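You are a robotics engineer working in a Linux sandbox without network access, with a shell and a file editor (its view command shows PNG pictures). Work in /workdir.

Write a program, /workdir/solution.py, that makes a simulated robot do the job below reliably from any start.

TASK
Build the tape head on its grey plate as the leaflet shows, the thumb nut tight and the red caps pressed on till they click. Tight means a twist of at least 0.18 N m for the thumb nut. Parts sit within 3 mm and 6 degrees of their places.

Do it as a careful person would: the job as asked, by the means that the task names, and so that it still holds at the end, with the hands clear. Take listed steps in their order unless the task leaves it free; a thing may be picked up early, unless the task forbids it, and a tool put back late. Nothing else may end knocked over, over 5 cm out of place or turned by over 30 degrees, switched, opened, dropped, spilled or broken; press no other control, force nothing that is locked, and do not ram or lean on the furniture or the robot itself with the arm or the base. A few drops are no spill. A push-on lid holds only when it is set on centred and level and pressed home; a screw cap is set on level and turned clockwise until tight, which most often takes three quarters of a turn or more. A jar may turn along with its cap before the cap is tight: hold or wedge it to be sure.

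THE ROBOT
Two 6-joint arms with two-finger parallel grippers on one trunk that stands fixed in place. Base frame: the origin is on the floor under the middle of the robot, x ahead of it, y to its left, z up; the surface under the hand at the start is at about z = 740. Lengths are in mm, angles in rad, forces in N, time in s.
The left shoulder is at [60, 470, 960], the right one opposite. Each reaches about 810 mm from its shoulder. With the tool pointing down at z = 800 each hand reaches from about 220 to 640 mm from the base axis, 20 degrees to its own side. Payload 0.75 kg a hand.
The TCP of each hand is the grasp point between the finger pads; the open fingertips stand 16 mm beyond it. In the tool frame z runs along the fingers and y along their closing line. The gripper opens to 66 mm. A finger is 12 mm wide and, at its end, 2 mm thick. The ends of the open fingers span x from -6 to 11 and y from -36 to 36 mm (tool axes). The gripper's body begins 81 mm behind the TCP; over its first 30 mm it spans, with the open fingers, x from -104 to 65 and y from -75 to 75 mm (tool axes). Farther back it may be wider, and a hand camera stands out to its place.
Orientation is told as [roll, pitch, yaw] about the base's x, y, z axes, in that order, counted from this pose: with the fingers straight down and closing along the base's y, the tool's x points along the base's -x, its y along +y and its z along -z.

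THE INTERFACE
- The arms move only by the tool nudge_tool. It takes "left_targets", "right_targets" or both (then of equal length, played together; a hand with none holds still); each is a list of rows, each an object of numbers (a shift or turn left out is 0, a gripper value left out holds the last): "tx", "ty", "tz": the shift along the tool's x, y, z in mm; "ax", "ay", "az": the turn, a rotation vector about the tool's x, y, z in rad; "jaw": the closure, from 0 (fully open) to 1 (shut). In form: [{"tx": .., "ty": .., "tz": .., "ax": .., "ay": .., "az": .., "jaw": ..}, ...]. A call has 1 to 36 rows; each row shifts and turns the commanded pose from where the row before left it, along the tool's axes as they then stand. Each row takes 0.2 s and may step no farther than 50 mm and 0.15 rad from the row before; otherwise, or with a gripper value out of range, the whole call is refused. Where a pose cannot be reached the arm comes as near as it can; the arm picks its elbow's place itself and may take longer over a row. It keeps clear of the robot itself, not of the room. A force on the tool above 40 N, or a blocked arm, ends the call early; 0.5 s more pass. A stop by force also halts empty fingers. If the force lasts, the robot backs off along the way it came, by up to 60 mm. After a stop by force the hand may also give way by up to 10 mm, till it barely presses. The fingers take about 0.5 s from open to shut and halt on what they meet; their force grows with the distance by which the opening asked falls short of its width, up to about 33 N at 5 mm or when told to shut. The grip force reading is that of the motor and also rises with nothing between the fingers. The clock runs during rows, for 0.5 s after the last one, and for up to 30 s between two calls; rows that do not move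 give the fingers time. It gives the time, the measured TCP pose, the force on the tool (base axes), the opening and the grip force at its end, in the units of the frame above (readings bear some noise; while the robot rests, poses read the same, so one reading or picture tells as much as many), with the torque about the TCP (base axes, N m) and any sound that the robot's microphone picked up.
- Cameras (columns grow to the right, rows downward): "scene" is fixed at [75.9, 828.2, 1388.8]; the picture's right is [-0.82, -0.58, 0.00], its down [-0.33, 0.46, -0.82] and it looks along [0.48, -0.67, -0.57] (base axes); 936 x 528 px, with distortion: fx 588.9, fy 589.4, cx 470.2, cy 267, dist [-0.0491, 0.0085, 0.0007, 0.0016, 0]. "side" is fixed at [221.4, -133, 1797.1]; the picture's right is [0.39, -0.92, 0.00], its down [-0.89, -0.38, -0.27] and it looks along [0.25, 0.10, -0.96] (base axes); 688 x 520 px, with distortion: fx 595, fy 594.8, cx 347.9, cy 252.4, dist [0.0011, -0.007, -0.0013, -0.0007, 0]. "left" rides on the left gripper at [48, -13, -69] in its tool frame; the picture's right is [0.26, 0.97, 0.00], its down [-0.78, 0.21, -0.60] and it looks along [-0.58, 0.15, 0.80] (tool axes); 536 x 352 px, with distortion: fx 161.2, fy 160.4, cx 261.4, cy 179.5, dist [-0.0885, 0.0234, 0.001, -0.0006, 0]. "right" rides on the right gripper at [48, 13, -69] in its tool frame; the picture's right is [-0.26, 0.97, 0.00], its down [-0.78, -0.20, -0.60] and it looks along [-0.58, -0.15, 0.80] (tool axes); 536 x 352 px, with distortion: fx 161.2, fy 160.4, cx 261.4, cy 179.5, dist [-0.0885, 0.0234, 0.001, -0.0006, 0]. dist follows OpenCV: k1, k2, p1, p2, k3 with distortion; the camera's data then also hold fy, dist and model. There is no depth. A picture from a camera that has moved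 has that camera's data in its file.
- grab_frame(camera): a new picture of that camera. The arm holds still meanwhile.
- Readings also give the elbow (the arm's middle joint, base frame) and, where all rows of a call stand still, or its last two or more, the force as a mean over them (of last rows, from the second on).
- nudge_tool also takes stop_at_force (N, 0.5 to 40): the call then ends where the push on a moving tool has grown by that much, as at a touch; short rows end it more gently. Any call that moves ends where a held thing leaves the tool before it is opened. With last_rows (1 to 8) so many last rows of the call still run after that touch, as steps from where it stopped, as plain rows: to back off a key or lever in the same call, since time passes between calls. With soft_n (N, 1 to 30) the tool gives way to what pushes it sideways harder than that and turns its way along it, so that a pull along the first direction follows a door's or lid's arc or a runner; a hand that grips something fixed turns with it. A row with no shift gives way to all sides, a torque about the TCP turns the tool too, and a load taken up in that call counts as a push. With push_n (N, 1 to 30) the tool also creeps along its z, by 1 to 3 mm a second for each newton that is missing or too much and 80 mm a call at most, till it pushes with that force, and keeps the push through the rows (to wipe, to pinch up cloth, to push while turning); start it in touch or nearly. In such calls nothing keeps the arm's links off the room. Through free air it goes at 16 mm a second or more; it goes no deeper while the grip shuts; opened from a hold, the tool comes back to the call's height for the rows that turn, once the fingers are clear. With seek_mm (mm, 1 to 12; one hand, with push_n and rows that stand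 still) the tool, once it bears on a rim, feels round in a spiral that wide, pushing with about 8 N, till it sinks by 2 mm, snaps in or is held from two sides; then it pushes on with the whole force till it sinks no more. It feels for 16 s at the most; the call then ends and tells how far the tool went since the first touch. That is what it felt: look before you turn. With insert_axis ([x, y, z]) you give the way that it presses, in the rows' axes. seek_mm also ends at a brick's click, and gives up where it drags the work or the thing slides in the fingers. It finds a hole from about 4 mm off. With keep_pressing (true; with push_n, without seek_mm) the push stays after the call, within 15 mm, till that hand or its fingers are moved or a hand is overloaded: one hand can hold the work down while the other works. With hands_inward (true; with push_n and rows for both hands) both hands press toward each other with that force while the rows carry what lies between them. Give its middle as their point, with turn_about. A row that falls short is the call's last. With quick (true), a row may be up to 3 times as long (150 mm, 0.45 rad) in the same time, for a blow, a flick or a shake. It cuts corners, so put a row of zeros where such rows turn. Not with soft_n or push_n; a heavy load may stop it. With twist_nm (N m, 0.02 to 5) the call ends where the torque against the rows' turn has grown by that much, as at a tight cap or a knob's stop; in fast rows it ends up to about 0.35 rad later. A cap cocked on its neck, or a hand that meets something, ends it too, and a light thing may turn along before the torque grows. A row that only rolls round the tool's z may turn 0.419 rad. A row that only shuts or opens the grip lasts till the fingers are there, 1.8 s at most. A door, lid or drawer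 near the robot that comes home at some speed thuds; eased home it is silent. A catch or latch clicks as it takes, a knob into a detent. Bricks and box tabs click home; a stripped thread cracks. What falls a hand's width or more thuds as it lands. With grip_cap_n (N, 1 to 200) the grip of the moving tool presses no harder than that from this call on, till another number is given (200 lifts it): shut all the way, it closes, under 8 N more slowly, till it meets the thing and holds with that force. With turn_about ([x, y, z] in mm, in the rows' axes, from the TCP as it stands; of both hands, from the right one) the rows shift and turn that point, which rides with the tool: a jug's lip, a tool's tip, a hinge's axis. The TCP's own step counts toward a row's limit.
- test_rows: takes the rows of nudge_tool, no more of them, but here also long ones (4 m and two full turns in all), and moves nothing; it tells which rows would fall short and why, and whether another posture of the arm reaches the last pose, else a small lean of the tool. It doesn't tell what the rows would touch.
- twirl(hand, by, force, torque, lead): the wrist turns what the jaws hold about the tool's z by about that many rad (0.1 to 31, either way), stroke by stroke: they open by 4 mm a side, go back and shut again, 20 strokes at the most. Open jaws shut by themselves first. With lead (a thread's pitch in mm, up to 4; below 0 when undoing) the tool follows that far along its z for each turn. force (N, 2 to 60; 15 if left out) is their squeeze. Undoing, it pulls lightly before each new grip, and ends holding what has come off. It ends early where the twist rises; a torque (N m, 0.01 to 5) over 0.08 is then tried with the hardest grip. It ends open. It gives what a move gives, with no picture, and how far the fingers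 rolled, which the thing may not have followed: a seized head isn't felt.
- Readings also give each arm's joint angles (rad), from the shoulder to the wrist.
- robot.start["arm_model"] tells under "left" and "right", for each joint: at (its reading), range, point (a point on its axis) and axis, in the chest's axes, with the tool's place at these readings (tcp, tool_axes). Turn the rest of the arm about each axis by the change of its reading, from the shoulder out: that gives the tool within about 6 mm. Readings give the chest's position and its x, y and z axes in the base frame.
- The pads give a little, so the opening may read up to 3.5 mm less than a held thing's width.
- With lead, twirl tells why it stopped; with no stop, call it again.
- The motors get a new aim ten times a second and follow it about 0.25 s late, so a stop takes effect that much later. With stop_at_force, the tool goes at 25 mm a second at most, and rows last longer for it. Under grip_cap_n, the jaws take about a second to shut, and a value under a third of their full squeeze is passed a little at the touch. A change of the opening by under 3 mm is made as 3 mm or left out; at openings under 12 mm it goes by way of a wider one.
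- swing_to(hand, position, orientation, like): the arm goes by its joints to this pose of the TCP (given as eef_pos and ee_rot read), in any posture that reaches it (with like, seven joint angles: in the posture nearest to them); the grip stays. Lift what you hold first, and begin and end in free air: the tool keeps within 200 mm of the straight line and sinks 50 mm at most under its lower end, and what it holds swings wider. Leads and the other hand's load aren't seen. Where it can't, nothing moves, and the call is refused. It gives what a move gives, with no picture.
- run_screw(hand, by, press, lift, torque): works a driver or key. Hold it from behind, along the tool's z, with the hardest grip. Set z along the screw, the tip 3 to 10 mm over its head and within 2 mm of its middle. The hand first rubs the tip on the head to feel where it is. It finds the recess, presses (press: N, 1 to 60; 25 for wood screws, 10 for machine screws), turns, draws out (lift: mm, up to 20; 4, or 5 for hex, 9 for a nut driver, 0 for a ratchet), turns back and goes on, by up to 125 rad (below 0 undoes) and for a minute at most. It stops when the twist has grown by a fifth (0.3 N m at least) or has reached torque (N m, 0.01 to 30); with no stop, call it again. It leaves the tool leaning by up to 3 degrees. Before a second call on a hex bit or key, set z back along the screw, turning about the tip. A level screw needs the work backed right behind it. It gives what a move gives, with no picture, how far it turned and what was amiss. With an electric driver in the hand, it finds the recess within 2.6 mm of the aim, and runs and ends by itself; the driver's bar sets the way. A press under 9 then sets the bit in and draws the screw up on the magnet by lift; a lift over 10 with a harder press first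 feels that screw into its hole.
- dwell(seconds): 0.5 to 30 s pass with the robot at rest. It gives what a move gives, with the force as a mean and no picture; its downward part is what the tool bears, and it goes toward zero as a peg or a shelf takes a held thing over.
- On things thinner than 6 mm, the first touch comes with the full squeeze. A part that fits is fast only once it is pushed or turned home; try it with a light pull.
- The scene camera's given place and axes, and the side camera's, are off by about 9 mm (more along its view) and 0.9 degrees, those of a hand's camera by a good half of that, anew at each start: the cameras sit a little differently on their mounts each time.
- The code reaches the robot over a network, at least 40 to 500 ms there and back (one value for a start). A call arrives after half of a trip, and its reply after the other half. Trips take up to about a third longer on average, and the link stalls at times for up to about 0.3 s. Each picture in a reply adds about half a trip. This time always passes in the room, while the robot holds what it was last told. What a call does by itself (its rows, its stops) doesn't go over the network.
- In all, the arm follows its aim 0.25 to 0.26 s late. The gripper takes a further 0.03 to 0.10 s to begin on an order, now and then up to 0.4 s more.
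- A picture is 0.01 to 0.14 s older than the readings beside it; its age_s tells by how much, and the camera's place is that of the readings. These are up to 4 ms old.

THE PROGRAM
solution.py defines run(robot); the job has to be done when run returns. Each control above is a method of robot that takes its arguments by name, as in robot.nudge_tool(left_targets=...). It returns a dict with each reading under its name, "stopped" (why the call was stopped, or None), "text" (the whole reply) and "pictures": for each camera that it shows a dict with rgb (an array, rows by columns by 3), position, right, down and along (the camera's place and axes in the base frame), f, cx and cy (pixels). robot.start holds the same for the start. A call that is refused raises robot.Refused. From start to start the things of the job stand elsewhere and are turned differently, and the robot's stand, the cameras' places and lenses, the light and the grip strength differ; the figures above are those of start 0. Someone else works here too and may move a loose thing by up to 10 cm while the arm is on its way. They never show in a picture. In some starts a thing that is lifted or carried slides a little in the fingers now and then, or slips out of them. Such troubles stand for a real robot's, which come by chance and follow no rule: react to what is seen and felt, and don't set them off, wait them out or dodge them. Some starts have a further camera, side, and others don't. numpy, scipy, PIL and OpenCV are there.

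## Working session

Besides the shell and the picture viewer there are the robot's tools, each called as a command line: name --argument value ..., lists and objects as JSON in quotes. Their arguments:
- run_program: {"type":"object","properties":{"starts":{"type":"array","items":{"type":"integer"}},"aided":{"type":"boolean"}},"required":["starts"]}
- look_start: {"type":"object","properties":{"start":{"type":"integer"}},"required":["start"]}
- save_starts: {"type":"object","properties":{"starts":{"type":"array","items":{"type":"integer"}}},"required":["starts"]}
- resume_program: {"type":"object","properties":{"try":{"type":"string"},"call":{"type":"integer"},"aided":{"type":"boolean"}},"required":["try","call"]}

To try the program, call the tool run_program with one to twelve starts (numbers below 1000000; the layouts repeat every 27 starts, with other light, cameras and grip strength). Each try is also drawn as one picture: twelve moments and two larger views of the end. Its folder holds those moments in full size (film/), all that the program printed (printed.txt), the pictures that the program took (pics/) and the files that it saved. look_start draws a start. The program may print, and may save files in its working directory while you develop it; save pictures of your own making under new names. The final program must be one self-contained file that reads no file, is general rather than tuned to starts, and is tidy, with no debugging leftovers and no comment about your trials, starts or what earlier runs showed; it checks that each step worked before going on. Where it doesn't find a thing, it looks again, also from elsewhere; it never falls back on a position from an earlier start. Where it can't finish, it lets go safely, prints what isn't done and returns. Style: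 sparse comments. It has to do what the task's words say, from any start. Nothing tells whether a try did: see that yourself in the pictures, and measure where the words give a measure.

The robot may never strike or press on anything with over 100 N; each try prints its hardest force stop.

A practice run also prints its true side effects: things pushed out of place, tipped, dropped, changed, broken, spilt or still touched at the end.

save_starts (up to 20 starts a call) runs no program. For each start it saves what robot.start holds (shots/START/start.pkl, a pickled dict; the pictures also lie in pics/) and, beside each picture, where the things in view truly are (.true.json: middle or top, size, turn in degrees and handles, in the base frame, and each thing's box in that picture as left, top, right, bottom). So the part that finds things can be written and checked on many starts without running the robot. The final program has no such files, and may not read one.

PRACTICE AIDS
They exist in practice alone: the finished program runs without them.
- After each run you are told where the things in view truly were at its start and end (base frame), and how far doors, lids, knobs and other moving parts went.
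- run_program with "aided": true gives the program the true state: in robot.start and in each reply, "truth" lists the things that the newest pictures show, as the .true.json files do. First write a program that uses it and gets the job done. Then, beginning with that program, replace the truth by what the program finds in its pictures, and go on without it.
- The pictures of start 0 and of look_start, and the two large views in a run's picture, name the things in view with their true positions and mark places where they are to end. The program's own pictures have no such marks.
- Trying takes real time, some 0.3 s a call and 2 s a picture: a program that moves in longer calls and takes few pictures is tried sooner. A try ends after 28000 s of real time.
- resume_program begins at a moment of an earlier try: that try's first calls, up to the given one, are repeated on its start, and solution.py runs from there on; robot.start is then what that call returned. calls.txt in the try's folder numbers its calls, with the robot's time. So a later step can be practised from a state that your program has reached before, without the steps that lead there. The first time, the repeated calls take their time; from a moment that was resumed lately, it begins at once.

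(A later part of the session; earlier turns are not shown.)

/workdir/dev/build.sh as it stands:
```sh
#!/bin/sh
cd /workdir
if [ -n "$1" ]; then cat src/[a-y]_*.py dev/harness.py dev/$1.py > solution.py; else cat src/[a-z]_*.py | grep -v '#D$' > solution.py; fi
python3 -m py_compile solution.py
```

```bash
cd /workdir; cat src/g_plan.py src/h_find.py
```

```text
# ---------------------------------------------------------------- choosing how to hold a part

LEANS = (0.0, 0.15, 0.3, 0.45, 0.6, 0.7, 0.8, 0.9)
SPINS = (0.0, *[side * spin for spin in (0.15, 0.3, 0.45, 0.6, 0.8, 1.0, 1.2, 1.45, 1.7, 2.0) for side in (1, -1)])


class Grasp:
    """A way to hold a part; tool is the tool's pose in a frame at the part's foot, facing its heading."""

    def __init__(self, arm, kind, lean, variant):
        self.arm, self.kind, self.lean = arm, kind, lean
        self.across = kind is WIPER and variant < 0
        self.width = 14 if self.across else kind.width
        self.opening = min(66, self.width + 2 * kind.play)
        floor = 3.4 if kind is DISC else 0
        height = max(kind.grip_height, floor + 2 + kind.depth * np.cos(lean) + 5 * np.sin(lean))
        self.tool = stance((0, kind.aside * variant, height), 0, lean) @ shift(0 if kind is NUT else -2, 0, kind.depth - 16)

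    def slack(self, along, across, up, about_along, about_across):
        """Sigmas for the held part's own axes, from those along and across the finger pads."""
        sigmas = np.array([along, across, up, about_along, about_across, 3])
        return sigmas[[1, 0, 2, 4, 3, 5]] if self.across else sigmas

    def at(self, place, heading):
        return shift(*place[:3, 3]) @ turn(Z, heading) @ self.tool

    def headings(self, place):
        """Headings to try, each with how far it is turned from the arm's own direction."""
        outward = np.arctan2(*(place[:2, 3] - self.arm.shoulder[:2, 3])[::-1])
        if self.kind is not WIPER:
            return [(outward + spin, spin) for spin in SPINS]
        spin = wrap(np.arctan2(place[1, 0], place[0, 0]) + self.across * np.pi / 2 - outward, np.pi)
        return [(outward + s, s) for s in (spin, spin - np.copysign(np.pi, spin)) if abs(s) < 2.2]

    def best_heading(self, room, place, rises):
        """(cost, heading) for the part at place, and lifted from there by each of the rises."""
        best = np.inf, None
        for heading, spin in self.headings(place):
            cost = 0.6 * spin ** 2 + (self.lean - 0.15) ** 2
            if cost > best[0]:
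                continue
            tools = [shift(z=rise) @ self.at(place, heading) for rise in rises]
            q = np.array([self.arm.joints_for(tool) for tool in tools])
            if np.any(q < JOINT_LOW + (0, 0, 0.22, 0, 0.07, 0)) or np.any(q > JOINT_HIGH - 0.05):
                continue
            cost += 5 * max(0, 0.95 - q[:, 2].min()) ** 2 + 5 * max(0, 0.7 - q[:, 4].min()) ** 2
            if cost < best[0]:
                spare = min(room.spare(tool) for tool in tools)
                if spare > -2:
                    best = min(best, (cost + 1.5 * (max(0, 12 - spare) / 12) ** 2, heading), key=lambda pair: pair[0])
        return best


def grasps(arms, kind, upright=False):
    variants = (1, -1) if kind in (ROLL, WIPER) else (1,)
    return [Grasp(arm, kind, lean, variant) for arm in arms for lean in LEANS[:1 if upright else None] for variant in variants]



# ---------------------------------------------------------------- finding things

def grid(xs, ys, step):
    x, y = np.meshgrid(np.arange(*xs, step), np.arange(*ys, step), indexing='ij')
    return np.stack([x, y, 0 * x], -1).astype(float)


class Finder:
    """Looks for things in one view by sliding their outlines over the bench."""

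    def __init__(self, world, arm, view):
        self.world, self.arm, self.view = world, arm, view

    @property
    def back(self):
        return inv(self.arm.camera_at(self.world.state))

    def tint(self, name, points, back):
        seen = carry(back, points)
        pixels = self.view.pixels(seen)
        shown = self.view.shows(pixels) & (seen[..., Z] > 20)
        u, v = np.moveaxis(np.rint(pixels * shown[..., None]).astype(int), -1, 0)
        return self.view.tints[name][v, u] * shown

    def in_sight(self, points, body=None):
        seen = carry(self.back, points)
        keep = np.nonzero(self.view.shows(self.view.pixels(seen)) & (seen[:, Z] > 20))[0]
        for pose, solids, margin in self.world.blinds(self.arm, self.world.state, body):
            back = inv(pose)
            for solid in solids:
                keep = keep[~solid.hides(carry(back, seen[keep]), back[:3, 3], margin)]
        return np.isin(np.arange(len(points)), keep)

    def probes(self, kind, pose, apart, back):
        """Points just inside and just outside a thing's outline, from its origin."""
        track, eye = Track(self.view, Body(kind, None), None), inv(back)[:3, 3]
        track.select(back @ pose, [], framed=False)
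        points = carry(pose, track.points)
        rim = np.nonzero(track.rim & (points[:, Z] < 70))[0]
        rim = rim[::1 + len(rim) // 48]
        across = np.cross(track.tangents[rim] @ pose[:3, :3].T, points[rim] - eye)
        across *= np.sign(np.sum(across * (track.outward[rim] @ pose[:3, :3].T), 1))[:, None]
        across *= apart / (norm(across)[:, None] + 1e-9)
        return points[rim] - across - pose[:3, 3], points[rim] + across - pose[:3, 3]

    def scan(self, kind, rests, spots, apart):
        """The best poses, with their scores, for a thing that rests in one of the ways at one of the spots."""
        back, found = self.back, []
        for rest in rests:
            marks = spots + carry(rest, kind.mark)
            likely = np.nonzero(self.tint(kind.tint, marks, back) > 0.4)
            places = spots[likely][self.in_sight(marks[likely])]
            cells = np.floor(places[:, :2] / (60 + kind.radius)) @ (1, 1000)
            for cell in np.unique(cells):
                group = places[cells == cell]
                inner, outer = self.probes(kind, shift(*group.mean(0)) @ rest, apart, back)
                if len(inner) < 6:
                    continue
                inner, outer = group[:, None] + inner, group[:, None] + outer
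                edge = self.tint(kind.tint, inner, back) * (1 - self.tint(kind.tint, outer, back))
                scores = edge.mean(1)
                scores *= np.minimum(1, 3 * self.tint('bench', outer, back).mean(1) + (group[:, Z] > 0))
                found += [(scores[k], shift(*group[k]) @ rest) for k in np.nonzero(scores > 0.8 * max(0.3, scores.max()))[0]]
        best = []
        for score, pose in sorted(found, key=lambda pair: -pair[0]):
            if len(best) < 4 and all(norm(pose[:3, 3] - other[:3, 3]) > kind.radius for _, other in best):
                best.append((score, pose))
        return best

    def confirm(self, kind, poses, sigmas, least, widest):
        """Fits the edges from each of the poses, and takes the thing into the world if they match."""
        world, best = self.world, None
        body = world.add(kind, poses[0], sigmas)
        for pose in poses:
            world.put(body, pose, sigmas)
            state, cover, tracks = world.fit(self.view, self.arm, [body], widest=widest)
            track = tracks.get(body)
            if track: print('   try', kind.name, pose[:3, 3], '%.0f %.2f %d' % (track.size, track.match, track.good.sum()))  #D
            if track and track.match > least and track.size > 8 and (not best or track.good.sum() > best[0]):
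                best = track.good.sum(), track.verdict(), pose, state, cover
        if not best:
            return world.remove(body)
        _, body.belief, pose, state, cover = best
        world.put(body, pose, sigmas)
        world.accept(state, cover)
        return body

    def front_edge(self):
        """Where the green of the bench begins, ahead of the robot."""
        y = self.arm.pose[Y, 3]
        spots = grid((150, 700), (y - 150, y + 150), 3)
        green = self.tint('bench', spots, self.back) > 0.6
        starts = spots[green.argmax(0), 0, X][green.sum(0) > 15]
        return np.median(starts) if len(starts) > 30 else None

    def plate(self, front):
        spots = grid((front + 100, front + 300), (-300, 500), 10)
        for score, pose in self.scan(PLATE, [turn(Z, k * np.pi / 24) for k in range(-12, 12)], spots, 9)[:1]:
            print('   plate', score)  #D
            return self.confirm(PLATE, [pose, pose @ turn(Z, np.pi)], (30, 30, 0.02, 0.05, 0.05, 100), 0.55, 14)

    def leaflet(self, plate):
        x, y = self.world.pose(plate)[:2, 3]
        spots = grid((x + 72, x + 160), (y - 60, y + 60), 5)
        for score, pose in self.scan(LEAFLET, [turn(Z, k * 0.03) for k in range(-5, 6)], spots, 6)[:1]:
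            print('   leaflet', score)  #D
            return self.confirm(LEAFLET, [pose], (10, 5, 1, 3, 10, 40), 0.35, 6)

    def align(self, leaflet):
        """Slides the leaflet along its foot to where paper, and no bench, is seen."""
        pose, along, offsets = self.world.pose(leaflet), np.arange(-330, 330, 3), np.arange(-90, 91, 3)
        foot = carry(pose, np.outer(along, (0, 1, 0)) + (7, 0, 4))
        paper = (self.tint('pale', foot, self.back) - self.tint('bench', foot, self.back)) * self.in_sight(foot, leaflet)
        scores = np.sign(210 - np.abs(along - offsets[:, None])) @ paper - np.abs(offsets) / 4
        if offsets[scores.argmax()]: print('   align', offsets[scores.argmax()])  #D
        if abs(offsets[scores.argmax()]) > 5:
            self.world.put(leaflet, pose @ shift(y=offsets[scores.argmax()]), (4, 5, 1, 3, 10, 20))

    def has_hole(self, kind, pose):
        """Whether the top is darker in its middle than around it."""
        top = np.vstack([circle(6) * 1.5, circle(12) * (kind.radius + kind.solids[0].bore) / 2]) + (0, 0, kind.height)
        light = self.view.sample(self.view.rgb, self.view.pixels(carry(self.back @ pose, top))[None])[0, :, :2].sum(1)
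        return light[:6].min() < 0.8 * np.percentile(light[6:], 20)

    def parts(self, kinds, spots):
        """Adds the loose parts that stand at any of the spots. Tall ones go first, as they hide the others."""
        distance = norm(spots - inv(self.back)[:3, 3])
        for kind in sorted(kinds, key=lambda kind: -kind.height):
            rests = [turn(Z, k * np.pi / 10) for k in range(10 if kind is WIPER else 1)]
            for score, pose in self.scan(kind, rests, spots[distance < min(600, 38 * kind.radius)], 2.8):
                if score > 0.5 and self.in_sight(carry(pose, kind.mark[None])).all() and self.world.is_free(kind, pose):
                    print('   score %.2f' % score, end='')  #D
                    part = self.confirm(kind, [pose], (20, 20, 0.02, 0.05, 0.05, 200 if kind is WIPER else 0.05), 0.55, 5)
                    if part and kind in (NUT, SLEEVE) and not self.has_hole(kind, self.world.pose(part)):
                        print('   no hole')  #D
                        self.world.remove(part)
```

```bash
cd /workdir; cat src/j_job.py src/z_run.py
```

```text
# ---------------------------------------------------------------- getting about and looking

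class Retry(Exception):
    """A step went wrong in a way that a new attempt may mend."""


# From the plate's middle: the arm's side, the tool's place, its heading and its lean.
LOOKOUTS = ((1, (-90, 290, 170), 0, 0), (1, (50, 345, 130), 0, 0.35), (-1, (-80, -160, 200), 0.3, 0),
            (-1, (-90, -340, 150), 0.2, 0), (-1, (40, -345, 130), 0.2, 0.35), (1, (-110, 0, 150), -0.2, 0))


class Station:
    """The two arms and what they know of the bench."""

    def __init__(self, robot):
        self.robot, self.world = robot, World()
        self.arms = [Arm(robot, self.world, name) for name in ('left', 'right')]
        self.mishaps = Retry, Stopped, robot.Refused
        self.active = self.plate = self.leaflet = self.front = self.area = self.grasp = self.lost_at = None

    def loose(self, kind=None):
        return [body for body in self.world.bodies if body.kind in PARTS and not body.parent and kind in (None, body.kind)]

    def missing(self):
        return [kind for kind, count in PARTS.items() if sum(body.kind is kind for body in self.world.bodies) < count]

    def home(self, arm):
        return stance((270, 400 * arm.side, 230), 0, 0)

    def use(self, arm):
        """Only one arm is over the work at a time."""
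        if self.active not in (None, arm):
            self.travel(self.active, self.home(self.active))
            if arm:
                arm.take(self.active.reply)
        self.active = arm

    def travel(self, arm, goal):
        load = (arm.held.kind, inv(arm.pose) @ self.world.pose(arm.held)) if arm.held else None
        route = Room(self.world, arm, arm.opening, load).route(arm.q, arm.joints_for(goal))
        if route is None:
            raise Retry('there is no clear way')
        arm.follow(route)

    def forget(self, part):
        self.lost_at = self.world.pose(part)[:2, 3]
        print('FORGET', part.kind.name, self.lost_at)  #D
        self.world.remove(part)

    def look(self, arm, survey=False):
        """Brings the world up to date with a new picture, and returns how each body matches it."""
        world, view = self.world, arm.view()
        if arm.held:
            self.watch_load(arm, view)
        tracks = world.learn(view, arm, world.bodies)
        for part, track in tracks.items():
            part.belief = min(part.belief + track.verdict(), 2)
            if part in self.loose() and (part.belief < 0 or track.vacant > 0.7 and track.size > 10):
                self.forget(part)
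        finder = Finder(world, arm, view)
        if survey:
            finder.align(self.leaflet)
        finder.parts(PARTS if survey else self.missing(), self.area)
        return tracks

    def watch_load(self, arm, view):
        """A part has slid in the fingers if its edges fit much better when it is free to."""
        world, part, slack = self.world, arm.held, self.grasp.slack(4, 0.1, 4, 3, 100)
        cover = world.cover.copy()
        cover[part.slots, part.slots] += slack ** 2
        fits = [world.fit(view, arm, [part], option)[2].get(part) for option in (None, cover)]
        print('   load', [track and (int(track.good.sum()), round(track.match, 2)) for track in fits])  #D
        if all(fits) and fits[1].good.sum() > 1.25 * fits[0].good.sum() + 4:
            print('SLID')  #D
            world.loosen(part.slots, slack)

    def find_plate(self):
        """Finds the bench's front edge, the plate, and the leaflet that stands against the wall."""
        world, (left, right) = self.world, self.arms
        for arm in self.arms:
            world.learn(View(self.robot.start['pictures'][arm.name]), arm, [arm.jaws])
        right.swing(right.joints_for(self.home(right)))
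        left.swing(left.joints_for(stance((280, 130, 220), 0, 0)))
        self.active = left
        for ahead, y in itertools.product((110, 70), (130, 0, 260)):
            self.front = self.front or Finder(world, left, left.view()).front_edge()
            self.travel(left, stance((self.front + ahead if self.front else 280, y, 220), 0, 0))
            finder = Finder(world, left, left.view())
            world.learn(finder.view, left, world.bodies)
            self.plate = self.plate or self.front and finder.plate(self.front)
            self.leaflet = self.plate and finder.leaflet(self.plate)
            if self.leaflet:
                x, y = (world.pose(self.leaflet) @ shift(155))[:2, 3]
                world.add(WALL, shift(x, y), (12, 1, 0.5, 0.05, 0.05, 15))
                self.front = finder.front_edge() or self.front
                y = world.pose(self.plate)[Y, 3]
                self.area = grid((self.front, x), (y - 490, y + 490), 3).reshape(-1, 3)
                return finder.parts(PARTS, self.area)
        raise Retry('the plate and its leaflet were not found')

    def search(self, wanted, least=0):
        """Goes round the lookouts, and then round them a little aside, till nothing is wanted."""
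        middle, lookouts = self.world.pose(self.plate)[:3, 3], LOOKOUTS
        if not least and self.lost_at is not None:
            lookouts = sorted(LOOKOUTS, key=lambda lookout: norm((middle + lookout[1])[:2] + (50, 0) - self.lost_at))
        rounds = itertools.product(((0, 0, 0), (45, 60, -20), (-30, -70, -30)), lookouts)
        for count, (aside, (side, place, heading, lean)) in enumerate(rounds):
            if count >= least and not wanted():
                return
            arm = self.arms[side < 0]
            self.use(arm)
            if arm.opening < 60:
                arm.grip(66)
            try:
                self.travel(arm, stance(middle + place + np.multiply(aside, (1, side, 1)), heading, lean))
            except Retry:
                continue
            self.look(arm, survey=True)


# ---------------------------------------------------------------- the job

class Job(Station):
    def __init__(self, robot):
        super().__init__(robot)
        self.sites = leaflet_steps()

    def place_of(self, site, height=None):
        pose = self.world.pose(self.plate) @ shift(*site.at, site.seat if height is None else height)
        return pose @ turn(Z, np.pi / 2) if site.kind is WIPER else pose

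    def tool_for(self, arm, place, heading):
        """The tool's pose that stands the held part upright at place."""
        return shift(*place[:3, 3]) @ turn(Z, heading) @ inv(self.world.pose(arm.held)) @ arm.pose

    # ---- planning

    def rate(self, options, place, rises, ignore):
        rooms = {}
        for grasp in options:
            key = grasp.arm, grasp.opening
            rooms[key] = rooms.get(key) or Room(self.world, *key, ignore=ignore)
            cost, heading = grasp.best_heading(rooms[key], place, rises)
            if heading is not None:
                yield grasp, (cost, heading)

    def free_spots(self, part):
        plate, radius = self.world.pose(self.plate)[:2, 3], part.kind.radius
        cloud = Room(self.world, self.arms[0], 66, ignore=[part]).cloud
        cloud = cloud[cloud[:, Z] < 60, :2]
        spots = np.array(list(itertools.product(np.arange(self.front + radius + 14, plate[X] + 60, 12),
                                                np.arange(-240, 400, 15.0))))
        room = np.array([norm(cloud - spot).min() for spot in spots]) - radius
        reach = np.max([norm(spots - arm.shoulder[:2, 3]) - 30 * (arm.side < 0) for arm in self.arms], 0)
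        cost = reach + 3 * np.maximum(0, 35 - room) + 3 * np.maximum(0, self.front + radius + 35 - spots[:, X])
        chosen = []
        for k in np.argsort(cost):
            if room[k] > 6 and len(chosen) < 8 and all(norm(spots[k] - other) > 35 for other in chosen):
                chosen.append(spots[k])
        turns = np.arange(4 if part.kind is WIPER else 1) * np.pi / 4
        return [shift(*spot) @ turn(Z, facing) for spot in chosen for facing in turns]

    def plan(self, part, site):
        """Cost, grasp and heading to pick a part up, and where to bring it: to its site or to a spot on the way."""
        kind, here = part.kind, self.world.pose(part)
        lift = site.entry - site.seat
        options = grasps(self.arms, kind)
        picks = dict(self.rate(options, here, (0, 45), [part]))
        fitting = [grasp for grasp in options if kind is not NUT or grasp.lean == 0]
        ends = dict(self.rate(fitting, self.place_of(site), (10 * (kind is ROLL), lift / 2 + 5, lift + 20),
                              [part] + [s.part for s in self.sites if kind is ROLL]))
        plans = [(picks[grasp][0] + ends[grasp][0], grasp, picks[grasp][1], None, ends[grasp][1])
                 for grasp in picks if grasp in ends]
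        if min([plan[0] for plan in plans], default=np.inf) > 3:
            for place in self.free_spots(part):
                there = dict(self.rate({*picks, *ends}, place, (0, 45), [part]))
                onward = min([there[grasp][0] + ends[grasp][0] for grasp in ends if grasp in there], default=np.inf)
                plans += [(picks[grasp][0] + there[grasp][0] + onward + 1.5, grasp, picks[grasp][1], place, there[grasp][1])
                          for grasp in picks if grasp in there and np.isfinite(onward)]
        return min(plans, key=lambda plan: plan[0], default=(np.inf,))

    # ---- handling

    def pick(self, part, grasp, heading):
        arm, world = grasp.arm, self.world
        self.use(arm)

        def goal(rise):
            place = world.pose(part)
            facing = heading
            if part.kind is WIPER:
                facing += wrap(np.arctan2(place[1, 0], place[0, 0]) - heading, np.pi / 2)
            return shift(z=rise) @ grasp.at(place, facing)

        def sight(doubt, least):
            world.loosen(part.slots, (doubt, doubt, 0, 0, 0, 20 * doubt * (part.kind is WIPER)))
            track = self.look(arm).get(part)
            if part in world.bodies and track and track.match < least:
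                self.forget(part)
            if part not in world.bodies:
                raise Retry('it is not where it was')

        self.travel(arm, goal(45))
        arm.grip(grasp.opening)
        sight(3, 0.3)
        for rise in (20, 8):
            arm.slide(goal(rise))
        sight(0.3, 0.3)
        arm.slide(goal(3))
        arm.settle(goal(0), 0.7)
        arm.grip(0)
        if not -5 < arm.opening - grasp.width < 2.5:
            arm.grip(grasp.opening)
            self.forget(part)
            raise Retry('the fingers did not close on it')
        hold = inv(arm.pose) @ shift(*world.pose(part)[:3, 3]) @ turn(Z, heading_of(arm.pose))
        hold[Y, 3] = inv(grasp.tool)[Y, 3]
        world.put(part, arm.pose @ hold @ turn(Z, -grasp.across * np.pi / 2), grasp.slack(1.5, 0.2, 0.5, 4, 15), arm)
        arm.held, self.grasp = part, grasp
        arm.slide(shift(z=20) @ arm.pose, step=6)
        self.look(arm)

    def holds(self, arm):
        return arm.held is not None and arm.opening > self.grasp.width - 7

    def release(self, arm, pose, sigmas, parent, rise):
        part, arm.held = arm.held, None
        self.world.put(part, pose, sigmas, parent)
        arm.grip(self.grasp.opening)
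        arm.slide(shift(z=rise) @ arm.pose, step=8)
        return self.look(arm).get(part)

    def set_down(self, arm, place, heading):
        world, part = self.world, arm.held
        heading -= self.grasp.across * np.pi / 2
        self.travel(arm, shift(z=20) @ self.tool_for(arm, place, heading))
        self.look(arm)
        for rise in (8, 3, 0, -1):
            arm.slide(shift(z=rise) @ self.tool_for(arm, place, heading), learn=rise > 0)
        self.release(arm, shift(*world.pose(part)[:2, 3]) @ turn(Z, heading),
                     (2, 2, 0.02, 0.05, 0.05, 30 if part.kind is WIPER else 0.05), None, 45)

    def insert(self, arm, site, heading):
        world, kind, part = self.world, site.kind, arm.held
        heading -= self.grasp.across * np.pi / 2

        def over(height):
            facing = heading
            if kind is WIPER:
                facing += wrap(heading_of(self.place_of(site)) - heading, np.pi)
            return self.tool_for(arm, self.place_of(site, height), facing)

        def miss(height):
            pose = world.pose(part)
            return np.r_[pose[:3, 3] - self.place_of(site, height)[:3, 3], pose[:2, 2] * 1000]

        self.travel(arm, over(site.entry + 20))
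        self.look(arm)
        end = site.seat + 8 * (kind is ROLL)
        heights = [h for h in site.entry - np.array([1, 4, 8, 13, 19, 27, 40, 55, 70]) if h > end + 2] + [end, end - 1.5]
        for _ in range(4):
            for rise in (12, 7, 4):
                arm.slide(over(site.entry + rise), step=3)
            self.look(arm)
            arm.settle(over(site.entry + 2))
            print('aligned', miss(site.entry + 2))  #D
            for height in heights:
                arm.slide(over(height), step=3, learn=False)
                print(height, miss(height), arm.force)  #D
                if miss(height)[Z] > 3:
                    break
            if miss(site.entry)[Z] < -2.5:
                break
            print('BLOCKED')  #D
        else:
            raise Retry('it does not go on')
        if kind is CAP:
            self.press_home(arm, over)
        if kind is NUT:
            self.screw_down(arm, site)
        track = self.release(arm, self.place_of(site), (0.2, 0.2, 2, 3, 3, 0.05), self.plate, site.entry - site.seat + 20)
        print('seated', world.state[part.slots], track and (track.size, track.match))  #D
        site.part = part

    def press_home(self, arm, over):
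        """Pushes harder and harder till the cap clicks, and then once more."""
        arm.heard, clicked = '', False
        for push in (6, 11, 16, 21, 26):
            arm.follow([arm.joints_for(over(self.world.pose(arm.held)[Z, 3] - 1))], push=push, learn=False)
            print(push, self.world.pose(arm.held)[Z, 3], arm.force)  #D
            if clicked or arm.force[Z] > 28:
                break
            clicked = 'snap' in arm.heard or 'click' in arm.heard
        arm.follow([arm.q], learn=False)

    def screw_down(self, arm, site):
        """Runs the nut down in strokes, then turns it slowly till the twist reads high enough."""
        world, nut, idle = self.world, arm.held, []
        arm.follow([arm.q], push=4, learn=False)
        arm.held = None
        world.put(nut, self.place_of(site, world.pose(nut)[Z, 3]), (0.1, 0.1, 1, 1, 1, 0.05), self.plate)
        arm.roll(2.3 - arm.q[5], 0.2)
        for _ in range(16):
            idle.append(arm.twist())
            self.regrip(arm, nut, -2.3)
            try:
                arm.roll(4.6, 0.2, twist_nm=0.18)
                print('stroke', arm.twist(), arm.pose[:3, 3] - world.pose(nut)[:3, 3], arm.opening, arm.force)  #D
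                continue
            except Stopped:
                self.regrip(arm, nut, min(arm.q[5], 1.0))
            twists, opening = [0, 0], arm.opening
            for _ in range(12):
                arm.roll(0.06)
                twists.append(arm.twist() - np.median(idle))
                print('check', twists[-1], np.median(idle), arm.opening)  #D
                if sorted(twists)[-2] > 0.23 or arm.opening < opening - 1.5 or len(twists) > 5 and max(twists) < 0.07:
                    break
            if sorted(twists)[-2] > 0.22 and world.pose(nut)[Z, 3] < site.seat + 2:
                arm.held = nut
                return
        raise Retry('the nut does not get tight')

    def regrip(self, arm, nut, twist):
        arm.grip(NUT.width + 16)
        arm.roll(twist - arm.q[5])
        self.world.loosen(nut.slots, (0, 0, 1, 0, 0, 0))
        self.look(arm)
        goal = stance(self.world.pose(nut)[:3, 3] + (0, 0, 15), heading_of(arm.pose), 0)
        arm.slide(goal)
        arm.settle(goal, 0.6)
        print('regrip', arm.pose[:3, 3] - goal[:3, 3], self.world.pose(nut)[Z, 3])  #D
        arm.grip(0)

    def advance(self, site):
        """Brings a part to its site, or a stage nearer to it."""
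        self.search(lambda: not self.loose(site.kind))
        plans = [(self.plan(part, site), part) for part in self.loose(site.kind)]
        plans = [pair for pair in plans if np.isfinite(pair[0][0])]
        if not plans:
            raise Retry('there is none within reach')
        (cost, grasp, heading, spot, last_heading), part = min(plans, key=lambda pair: pair[0][0] - 4 * min(pair[1].belief, 1))
        print('PLAN', site.kind.name, cost, grasp.arm.name, grasp.lean, grasp.across, heading, None if spot is None else spot[:2, 3], last_heading)  #D
        self.pick(part, grasp, heading)
        if spot is None:
            self.insert(grasp.arm, site, last_heading)
        else:
            self.set_down(grasp.arm, spot, last_heading)

    def recover(self):
        """Frees the hand after a mishap. What it still holds is set down on the bench."""
        arm = self.active
        if arm.held and not self.holds(arm):
            self.forget(arm.held)
            arm.held = None
        if not arm.held and arm.opening < 10:
            arm.grip(30)
        if arm.pose[Z, 3] < 130:
            arm.slide(shift(z=min(80, 150 - arm.pose[Z, 3])) @ arm.pose, step=8)
        self.look(arm)
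        if arm.held:
            spots = [(*rating, place) for place in self.free_spots(arm.held)
                     for _, rating in self.rate([self.grasp], place, (0, 45), ())]
            if not spots:
                raise Retry('there is no room to set it down')
            _, heading, place = min(spots, key=lambda spot: spot[0])
            self.set_down(arm, place, heading)

    def fill(self, site):
        trouble = None
        for _ in range(12):
            try:
                if trouble:
                    self.recover()
                trouble = None
                self.advance(site)
            except self.mishaps as error:
                print('TROUBLE', repr(error))  #D
                trouble = error
            if site.part:
                return
        raise Retry(f'{site.kind.name}: {trouble}')

    def leave(self):
        """Lets go, takes the hands clear and tells what is not done."""
        for step in (self.recover, lambda: self.use(None)):
            try:
                if self.active and self.plate and (self.active.held or step != self.recover):
                    step()
            except self.mishaps as trouble:
                print('Could not clear the hand:', trouble)
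        undone = [site.kind.name for site in self.sites if not site.part]
        print('Not done: ' + ', '.join(undone) if undone else 'The tape head is built.')


def run(robot):
    job = Job(robot)
    try:
        job.find_plate()
        job.search(job.missing, least=len(LOOKOUTS))
        for site in job.sites:
            job.fill(site)
    except job.mishaps as trouble:
        print('Stopped:', trouble)
    job.leave()
```

```bash
cd /workdir; dev/build.sh expF; ls start0/pics; cat dev/mo.py dev/lib.py
```

```text
000_left.json
000_left.png
000_right.json
000_right.png
000_scene.json
000_scene.png
000_side.json
000_side.png
import sys,cv2,numpy as np
from common import *
run=sys.argv[1]; ims=[cv2.imread(f'/workdir/runs/{run}/o{int(k):04d}.jpg')[100:660,260:800,::-1] for k in sys.argv[2:]]
save('a',montage(ims,3))
import glob,sys,os
os.environ.setdefault('OPENBLAS_NUM_THREADS','1')
exec(compile(''.join(open(f).read() for f in sorted(glob.glob('/workdir/src/[a-y]_*.py'))+['/workdir/dev/harness.py']),'src','exec'))
import common as C
from logs import stream
```

View /workdir/start0/pics/000_scene.png

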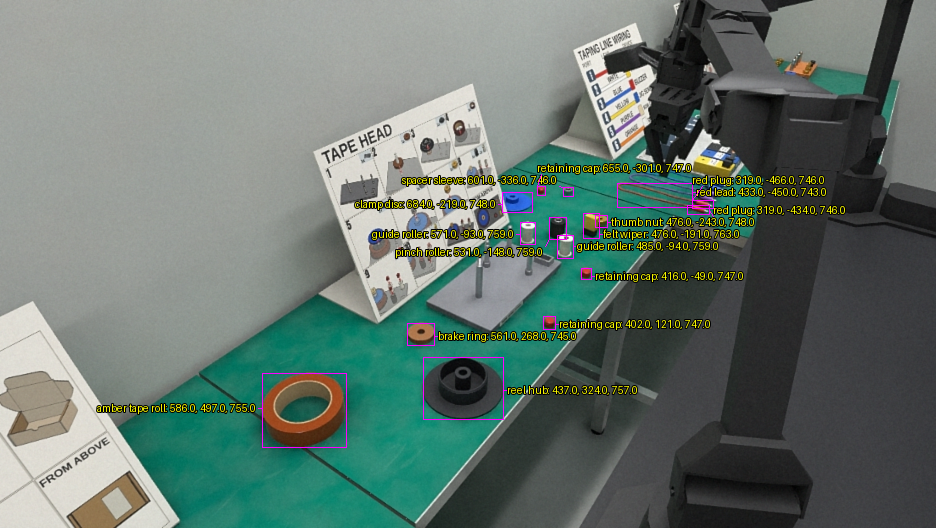

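run_program --starts '[0,5,20]' --aided true

```text
start 0: the program ran to its end; ended at 204 s after 138 calls; force stops 0; side effects: none; picture: runs/016_start0/film.png
truly, at the start (base frame, mm): brake ring middle [561.0, 268.0, 745.0], turned -90.0 degrees; reel hub middle [437.0, 324.0, 757.0], turned -109.0 degrees; amber tape roll middle [586.0, 497.0, 755.0], turned -124.0 degrees; clamp disc middle [684.0, -219.0, 748.0], turned 98.0 degrees; spacer sleeve middle [601.0, -336.0, 746.0], turned -180.0 degrees; guide roller middle [571.0, -93.0, 759.0], turned 84.0 degrees; pinch roller middle [531.0, -148.0, 759.0], turned 178.0 degrees; guide roller middle [485.0, -94.0, 759.0], turned -107.0 degrees; felt wiper middle [476.0, -191.0, 763.0], turned -97.0 degrees; thumb nut middle [476.0, -243.0, 748.0], turned -36.0 degrees; retaining cap middle [402.0, 121.0, 747.0], turned -125.0 degrees; retaining cap middle [416.0, -49.0, 747.0], turned -33.0 degrees; retaining cap middle [655.0, -301.0, 747.0], turned -97.0 degrees; red plug middle [319.0, -434.0, 746.0], turned -90.0 degrees; red lead middle [433.0, -450.0, 743.0]; red plug middle [319.0, -466.0, 746.0], turned -90.0 degrees
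truly, at the end (base frame, mm): brake ring middle [535.0, 138.0, 759.0], turned -104.0 degrees; reel hub middle [535.0, 138.0, 781.0], turned -158.0 degrees; amber tape roll middle [534.0, 138.0, 783.0], turned -161.0 degrees; clamp disc middle [684.0, -219.0, 748.0], turned 98.0 degrees; spacer sleeve middle [601.0, -336.0, 746.0], turned -180.0 degrees; guide roller middle [571.0, -93.0, 759.0], turned 84.0 degrees; pinch roller middle [531.0, -148.0, 759.0], turned 178.0 degrees; guide roller middle [485.0, -94.0, 759.0], turned -107.0 degrees; felt wiper middle [476.0, -191.0, 763.0], turned -97.0 degrees; thumb nut middle [476.0, -243.0, 748.0], turned -36.0 degrees; retaining cap middle [402.0, 121.0, 747.0], turned -125.0 degrees; retaining cap middle [416.0, -49.0, 747.0], turned -33.0 degrees; retaining cap middle [655.0, -301.0, 747.0], turned -97.0 degrees; red plug middle [319.0, -434.0, 746.0], turned -90.0 degrees; red plug middle [319.0, -466.0, 746.0], turned -90.0 degrees; purple plug middle [319.0, -499.0, 746.0], turned -90.0 degrees
Stopped clamp disc: there is none within reach
['clamp disc', 'spacer sleeve', 'thumb nut', 'pinch roller', 'guide roller', 'guide roller', 'red cap', 'red cap', 'red cap', 'felt wiper']

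start 5: the program ran to its end; ended at 894 s after 605 calls; force stops 0; side effects: none; picture: runs/016_start5/film.png
truly, at the start (base frame, mm): brake ring middle [642.0, 365.0, 745.0], turned 177.0 degrees; reel hub middle [434.0, 478.0, 757.0], turned -138.0 degrees; amber tape roll middle [380.0, 291.0, 755.0], turned 167.0 degrees; clamp disc middle [592.0, -277.0, 748.0], turned -90.0 degrees; spacer sleeve middle [563.0, -191.0, 746.0], turned -5.0 degrees; guide roller middle [290.0, -140.0, 759.0], turned 163.0 degrees; pinch roller middle [372.0, -87.0, 759.0], turned 153.0 degrees; guide roller middle [387.0, -270.0, 759.0], turned 159.0 degrees; felt wiper middle [521.0, -181.0, 763.0], turned -48.0 degrees; thumb nut middle [429.0, -166.0, 748.0], turned 140.0 degrees; retaining cap middle [327.0, -256.0, 747.0], turned 121.0 degrees; retaining cap middle [472.0, -307.0, 747.0], turned 77.0 degrees; retaining cap middle [331.0, 28.0, 747.0], turned 86.0 degrees; tape head plate middle [435.0, 78.0, 789.0], turned -90.0 degrees; leaflet middle [604.0, 97.0, 883.0], turned -87.0 degrees; red plug middle [219.0, -434.0, 746.0], turned -90.0 degrees
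truly, at the end (base frame, mm): brake ring middle [435.0, 138.0, 759.0], turned -153.0 degrees; reel hub middle [435.0, 138.0, 781.0], turned -177.0 degrees; amber tape roll middle [435.0, 139.0, 783.0], turned 154.0 degrees; clamp disc middle [435.0, 138.0, 806.0], turned -98.0 degrees; spacer sleeve middle [435.0, 138.0, 820.0], turned -21.0 degrees; guide roller middle [477.0, 50.0, 783.0], turned -158.0 degrees; pinch roller middle [399.0, 26.0, 783.0], turned 140.0 degrees; guide roller middle [471.0, -20.0, 783.0], turned 129.0 degrees; felt wiper middle [395.0, -25.0, 777.0], turned -90.0 degrees; thumb nut middle [435.0, 138.0, 834.0], turned 165.0 degrees; retaining cap middle [471.0, -19.0, 811.0], turned 62.0 degrees; retaining cap middle [477.0, 50.0, 810.0], turned 70.0 degrees; retaining cap middle [399.0, 26.0, 810.0], turned 88.0 degrees; red plug middle [219.0, -434.0, 746.0], turned -90.0 degrees; red lead middle [333.0, -450.0, 743.0]; red plug middle [219.0, -466.0, 746.0], turned -90.0 degrees
[]

start 20: the program ran to its end; ended at 1065 s after 674 calls; force stops 0; side effects: none; picture: runs/016_start20/film.png
truly, at the start (base frame, mm): brake ring middle [418.0, 511.0, 745.0], turned -103.0 degrees; reel hub middle [431.0, 363.0, 757.0], turned 12.0 degrees; amber tape roll middle [645.0, 454.0, 755.0], turned 78.0 degrees; clamp disc middle [609.0, -201.0, 748.0], turned 108.0 degrees; spacer sleeve middle [357.0, -263.0, 746.0], turned -130.0 degrees; guide roller middle [371.0, -9.0, 759.0], turned 175.0 degrees; pinch roller middle [412.0, -72.0, 759.0], turned -39.0 degrees; guide roller middle [519.0, -154.0, 759.0], turned 172.0 degrees; felt wiper middle [344.0, 197.0, 763.0], turned 23.0 degrees; thumb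 nut middle [449.0, -148.0, 748.0], turned 16.0 degrees; retaining cap middle [435.0, -195.0, 747.0], turned 85.0 degrees; retaining cap middle [397.0, -182.0, 747.0], turned 138.0 degrees; retaining cap middle [404.0, -316.0, 747.0], turned -177.0 degrees; red lead middle [383.0, -400.0, 743.0]; red plug middle [269.0, -384.0, 746.0], turned -90.0 degrees; red plug middle [269.0, -416.0, 746.0], turned -90.0 degrees
truly, at the end (base frame, mm): brake ring middle [485.0, 188.0, 759.0], turned -141.0 degrees; reel hub middle [485.0, 188.0, 781.0], turned -8.0 degrees; amber tape roll middle [485.0, 189.0, 783.0], turned 19.0 degrees; clamp disc middle [485.0, 188.0, 806.0], turned 176.0 degrees; spacer sleeve middle [485.0, 188.0, 820.0], turned -90.0 degrees; guide roller middle [527.0, 100.0, 783.0], turned -158.0 degrees; pinch roller middle [449.0, 77.0, 783.0], turned -27.0 degrees; guide roller middle [521.0, 30.0, 783.0], turned -130.0 degrees; felt wiper middle [445.0, 25.0, 777.0], turned -90.0 degrees; thumb nut middle [485.0, 188.0, 834.0], turned 26.0 degrees; retaining cap middle [521.0, 30.0, 810.0], turned 143.0 degrees; retaining cap middle [449.0, 76.0, 810.0], turned -170.0 degrees; retaining cap middle [527.0, 100.0, 810.0], turned -114.0 degrees; red plug middle [269.0, -416.0, 746.0], turned -90.0 degrees; red plug middle [269.0, -384.0, 746.0], turned -90.0 degrees; purple plug middle [269.0, -449.0, 746.0], turned -90.0 degrees
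[]
```

```bash
cd /workdir; grep -v 'try \|score\|   held\|   load' runs/016_start0/debug.txt | cut -c1-220 | head -120
```

```text
0 look left [-0.  0.  0. -0.  0.  0.] fingers:130/0.77
0 look right [-0. -0. -0.  0. -0. -0.] fingers:130/0.88
5 look left [0. 0. 0. 0. 0. 0.] 
   plate 0.8063335
   leaflet 0.5684631
7 look left [-1.58  4.94 -0.64 -4.4  -1.59 -2.84] plate:53/0.69 leaflet:62/0.84 wall:6/0.85 hub:85/0.89 roll:41/0.94 cap:10/0.33
9 look left [-0.45  0.58  1.85  1.43  1.33  0.91] plate:20/0.36 leaflet:46/0.92 wall:9/0.66 roll:147/0.82 ring:38/1.00
   align 3
12 look right [ -6.72  -5.5   -1.14 -16.47  30.43  86.47] plate:115/0.82 leaflet:53/0.92 roller:33/1.00 roller:27/0.99 roller:41/0.96 hub:18/0.75 cap:34/0.88 cap:28/0.97
14 look right [ 1.92 -0.52  1.84  2.21  1.88  2.05] plate:23/0.53 leaflet:35/0.83 wall:6/1.00 roller:7/1.00 roller:15/1.00 cap:44/0.82 wiper:34/0.57 nut:27/1.00
16 look right [ 2.04  1.64 -0.02 -3.64  2.31  4.92] plate:34/0.77 leaflet:57/0.40 wall:12/0.62 roller:67/0.85 roller:38/0.89 disc:58/0.89 cap:26/0.87 sleeve:25/1.00
   align -3
19 look left [ 0.44 -1.14 -0.16  2.29 -1.21  0.52] plate:143/0.86 leaflet:20/0.86 roller:10/0.95 hub:84/0.87 roll:53/0.86 cap:28/0.79 cap:29/0.93 ring:11/0.97 wiper:36/0.57 nut:6/0.89
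CHECKPOINT 19 brake ring t 45.0 39.9
PLAN brake ring 1.2091423082000168 left 0.3 False -0.37885181179077804 None -0.605110647261494
22 look left [-0.1  -0.24 -0.03 -0.57 -0.75  0.98] plate:37/0.03 leaflet:92/0.87 wall:6/0.90 roll:46/0.65 ring:102/0.91
25 look left [-0.39 -0.04  0.15 -0.02 -0.16  0.65] plate:40/0.05 leaflet:81/0.84 roll:22/0.38 ring:104/0.93
30 look left [-0.29 -0.1  -0.05 -0.51 -0.36  0.75] plate:33/0.00 leaflet:78/0.86 roll:31/0.39 ring:74/0.63
32 look left [-0.31  0.13  0.78  0.46  1.27 -0.81] plate:178/0.95 leaflet:42/0.90 wall:5/1.00 roller:52/0.89 roller:22/0.89 roller:34/0.68 cap:28/0.55 ring:75/0.60 wiper:83/0.75
FORGET pinch roller [ 534.86 -148.42]
36 look left [-0.12 -0.19  0.12  0.8   0.59 -0.34] plate:185/0.90 leaflet:42/0.91 wall:5/1.00 roller:58/0.78 roller:16/0.93 cap:21/0.53 ring:75/0.67 wiper:68/0.74 roller:27/0.76
FORGET pinch roller [ 534.83 -148.72]
aligned [ 0.63 -0.69 -0.17 -5.04  1.17]
97.5 [-1.18  0.75  0.75  2.37 -1.69] [ 0.2 -0.4  2.4]
94.5 [-0.22 -0.18 -0.18  2.33 -3.59] [-6.7  3.7  1.5]
90.5 [-0.85  0.14 -0.67  7.58 -3.96] [ 1.2 -0.9  3.2]
85.5 [-0.73  0.29 -1.17  5.94 -4.96] [-1.4  0.7  3.1]
79.5 [ 0.12 -0.03  1.22  3.04 -3.05] [-1.4  1.1  5.3]
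71.5 [ 0.96 -0.2   1.13  5.24 -2.14] [ 0.3 -0.1  3.8]
58.5 [ 1.09 -0.19  1.88  4.02 -1.25] [ 2.  -0.7  3.9]
43.5 [ 1.05 -0.12  0.9   3.82 -1.01] [ 1.9 -0.5  4.1]
28.5 [ 1.24 -0.2   1.1   5.07 -1.55] [ 2.5 -1.3  3.9]
14 [ 1.28 -0.18  0.76  4.18 -0.84] [2.6 0.5 3.1]
12.5 [ 0.94 -0.17  0.89 -1.47  1.03] [13.  -8.3 -6. ]
54 look left [-0.28  0.23 -0.29 -0.72 -0.91 -0.22] plate:204/0.93 leaflet:71/0.88 wall:5/1.00 roller:54/0.96 roller:9/1.00 cap:24/0.49 ring:43/0.69 wiper:65/0.79
seated [ 0.01 -0.03 -0.22  0.09  0.14  0.  ] (np.float64(43.19668470449591), np.float64(0.6930083182985449))
CHECKPOINT 54 reel hub t 92.7 39.9
PLAN reel hub 0.5559892376139526 left 0.3 False 0.23770421706232098 None -0.6052304972546995
57 look left [-0.14 -0.22 -0.32  1.1  -0.94  1.07] plate:61/0.39 leaflet:0/0.00 wall:4/1.00 hub:136/0.86 roll:18/0.88 ring:21/0.80
60 look left [ 0.07  0.06  0.21  0.07 -0.91 -0.14] plate:31/0.00 wall:0/0.00 hub:121/0.89 roll:20/0.91 ring:4/1.00
65 look left [ 0.   -0.01 -0.14  0.79 -0.4   0.15] plate:50/0.24 leaflet:0/0.00 wall:0/0.00 hub:111/0.95 roll:11/1.00 ring:21/0.98
67 look left [ 0.05 -0.22  0.2   1.08  0.16  0.2 ] plate:124/0.95 leaflet:34/0.91 wall:6/1.00 roller:49/0.93 roller:33/0.94 hub:111/0.81 cap:24/0.66 wiper:79/0.74 roller:48/0.78
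71 look left [-0.22  0.08  0.18 -0.27 -0.46  0.1 ] plate:119/0.96 leaflet:33/0.93 wall:5/1.00 roller:54/0.92 roller:22/0.93 hub:111/0.82 cap:26/0.54 wiper:76/0.74 roller:39/0.79
aligned [-1.77  0.34 -0.74  6.96 -2.62]
97.5 [ 0.2   0.79  0.18 -3.51 -0.66] [-3.4  2.2  0.7]
94.5 [ 0.69  0.4   3.07 -5.65  0.85] [-7.6  4.5  0.1]
BLOCKED
81 look left [ 0.27 -0.13  0.03 -0.02  0.37 -0.09] plate:156/0.91 leaflet:33/0.89 wall:5/1.00 roller:54/0.93 roller:24/0.92 hub:111/0.78 cap:25/0.47 wiper:76/0.77 roller:41/0.71
aligned [-0.14  0.07  0.38  1.71  1.08]
97.5 [ 0.9  -0.44  0.3  -1.29  3.03] [ 0.7 -0.7  2.6]
94.5 [ 0.65 -0.2   0.42 -3.79  3.94] [ 0.7 -0.7  2.9]
90.5 [ 0.75 -0.26 -0.66 -4.09  4.16] [ 1.2 -1.2  3.1]
85.5 [ 0.86 -0.29  0.33 -3.56  3.78] [ 2.5 -0.7  2.9]
79.5 [ 0.89 -0.24  1.39 -4.22  4.22] [-0.7  0.4  6.4]
71.5 [ 1.71 -0.93  0.89 -6.7   6.47] [ 1.4 -0.6  2.9]
58.5 [ 1.88 -0.84  8.34 -9.67  8.35] [-2.4  2.1 14.8]
93 look left [-0.09  0.06  0.01  0.75 -0.01 -0.02] plate:177/0.91 leaflet:68/0.86 wall:6/0.91 roller:44/0.95 roller:31/0.96 hub:78/0.87 cap:19/0.57 wiper:68/0.68 nut:10/0.82 disc:4/1.00 roller:45/0.73
seated [-0.21  0.09 -0.41 -0.6  -1.67  0.  ] (np.float64(77.65291427997441), np.float64(0.8665454073270009))
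CHECKPOINT 93 tape roll t 142.9 39.9
PLAN tape roll 0.8447153630872916 left 0.3 False 0.050632837929300976 None -0.6052346653828834
96 look left [ 0.43 -0.39 -0.16  1.53  0.07  0.37] leaflet:35/0.66 wall:3/1.00 roll:149/0.85
99 look left [ 0.06 -0.22  0.11  0.55 -0.24 -0.49] leaflet:18/0.54 wall:4/1.00 roll:149/0.75
106 look left [-0.01 -0.09 -0.2   0.77 -0.56  0.14] leaflet:29/0.75 roll:127/0.57
108 look left [-0.14 -0.27  0.19  0.02  1.74  0.39] plate:155/0.81 leaflet:38/0.85 roller:52/0.90 roller:10/1.00 hub:96/0.84 roll:126/0.66 cap:47/0.75 wiper:76/0.77 nut:3/0.57 roller:16/0.82
112 look left [ 0.08 -0.23 -0.01  0.62  0.88 -0.32] plate:153/0.86 leaflet:28/0.92 roller:47/0.88 hub:86/0.81 roll:126/0.67 cap:49/0.57 wiper:82/0.76 nut:3/1.00
aligned [-0.01 -0.68 -1.09  0.55  3.4 ]
52 [-0.75  1.12 -0.77 -0.14 -2.68] [ 1.2 -2.2  0.8]
49 [-0.91  1.    1.6   0.75 -1.99] [-8.1  6.7  0.6]
45 [-0.99  0.99  0.28  2.6  -2.97] [-7.9  6.5  0.8]
40 [-0.82  0.78 -0.57  2.94 -3.64] [-4.5  3.6  1.1]
35.5 [-0.93  1.06  1.04  2.07 -3.52] [ 0.6 -1.   2.1]
34.0 [-0.66  0.78  1.54  0.83 -3.5 ] [-6.2  5.6  1. ]
125 look left [-0.2   0.25 -0.29  0.55  0.07 -1.04] plate:167/0.81 leaflet:55/0.84 roller:46/0.94 roller:5/0.66 hub:96/0.54 roll:143/0.67 cap:44/0.75 wiper:48/0.66 nut:3/0.70 roller:19/0.90
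seated [-0.51  0.11 -0.44 -0.82 -3.59 -0.  ] (np.float64(142.70411203209557), np.float64(0.6676292573337552))
CHECKPOINT 125 clamp disc t 183.2 39.9
TROUBLE Retry('there is none within reach')
127 look left [ 0.12  0.01  0.1   0.1   0.14 -0.25] plate:156/0.84 leaflet:61/0.89 roller:42/0.90 roller:16/0.90 hub:83/0.64 roll:113/0.75 cap:40/0.79 wiper:60/0.69 nut:4/0.82 roller:38/0.79
TROUBLE Retry('there is none within reach')
128 look left [-0.37  0.01 -0.39  0.52 -0.74 -0.47] plate:156/0.82 leaflet:61/0.92 roller:42/0.94 roller:16/0.97 hub:75/0.81 roll:113/0.82 cap:40/0.76 wiper:60/0.73 nut:3/0.90 roller:38/0.81
TROUBLE Retry('there is none within reach')
129 look left [-0.38  0.06 -0.52  0.83 -0.9  -0.6 ] plate:155/0.81 leaflet:61/0.94 roller:42/0.90 roller:16/0.88 hub:75/0.84 roll:113/0.83 cap:40/0.71 wiper:60/0.74 nut:4/0.73 roller:39/0.89
TROUBLE Retry('there is none within reach')
130 look left [-0.42  0.03 -0.57  0.7  -0.95 -0.39] plate:154/0.85 leaflet:61/0.92 roller:42/0.90 roller:17/0.92 hub:75/0.87 roll:113/0.79 cap:40/0.81 wiper:60/0.70 nut:5/1.00 roller:40/0.88
TROUBLE Retry('there is none within reach')
131 look left [-0.44  0.06 -0.61  0.65 -0.99 -0.4 ] plate:154/0.79 leaflet:61/0.94 roller:42/0.91 roller:17/0.86 hub:75/0.92 roll:113/0.85 cap:40/0.67 wiper:60/0.69 nut:5/0.93 roller:42/0.87
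TROUBLE Retry('there is none within reach')
132 look left [-0.48  0.02 -0.61  0.54 -0.89 -0.37] plate:153/0.80 leaflet:61/0.89 roller:42/0.93 roller:17/0.92 hub:75/0.89 roll:113/0.77 cap:40/0.68 wiper:60/0.73 nut:5/0.85 roller:45/0.91
TROUBLE Retry('there is none within reach')
133 look left [-0.51  0.06 -0.71  0.65 -1.24 -0.33] plate:153/0.78 leaflet:61/0.92 roller:42/0.99 roller:18/0.95 hub:75/0.84 roll:113/0.76 cap:40/0.74 wiper:60/0.70 nut:6/0.95 roller:45/0.91
TROUBLE Retry('there is none within reach')
134 look left [-0.51  0.03 -0.7   0.63 -1.16 -0.27] plate:150/0.83 leaflet:61/0.89 roller:42/0.96 roller:18/0.88 hub:75/0.90 roll:113/0.77 cap:40/0.72 wiper:60/0.74 nut:7/0.96 roller:45/0.90
TROUBLE Retry('there is none within reach')
135 look left [-0.51  0.03 -0.78  0.6  -1.32 -0.41] plate:150/0.84 leaflet:61/0.93 roller:42/0.93 roller:18/0.87 hub:75/0.87 roll:113/0.76 cap:40/0.74 wiper:60/0.74 nut:7/0.85 roller:44/0.91
TROUBLE Retry('there is none within reach')
136 look left [-0.52  0.02 -0.75  0.58 -1.4  -0.36] plate:151/0.82 leaflet:61/0.94 roller:42/0.94 roller:19/0.88 hub:75/0.79 roll:113/0.77 cap:40/0.69 wiper:60/0.68 nut:6/0.71 roller:44/0.84
TROUBLE Retry('there is none within reach')
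137 look left [-0.56  0.04 -0.75  0.65 -1.45 -0.46] plate:151/0.78 leaflet:61/0.98 roller:42/0.95 roller:19/0.82 hub:75/0.86 roll:113/0.77 cap:40/0.78 wiper:60/0.72 nut:6/0.71 roller:44/0.91
TROUBLE Retry('there is none within reach')
Not done: clamp disc, spacer sleeve, thumb nut, pinch roller, guide roller, guide roller, red cap, red cap, red cap, felt wiper
```

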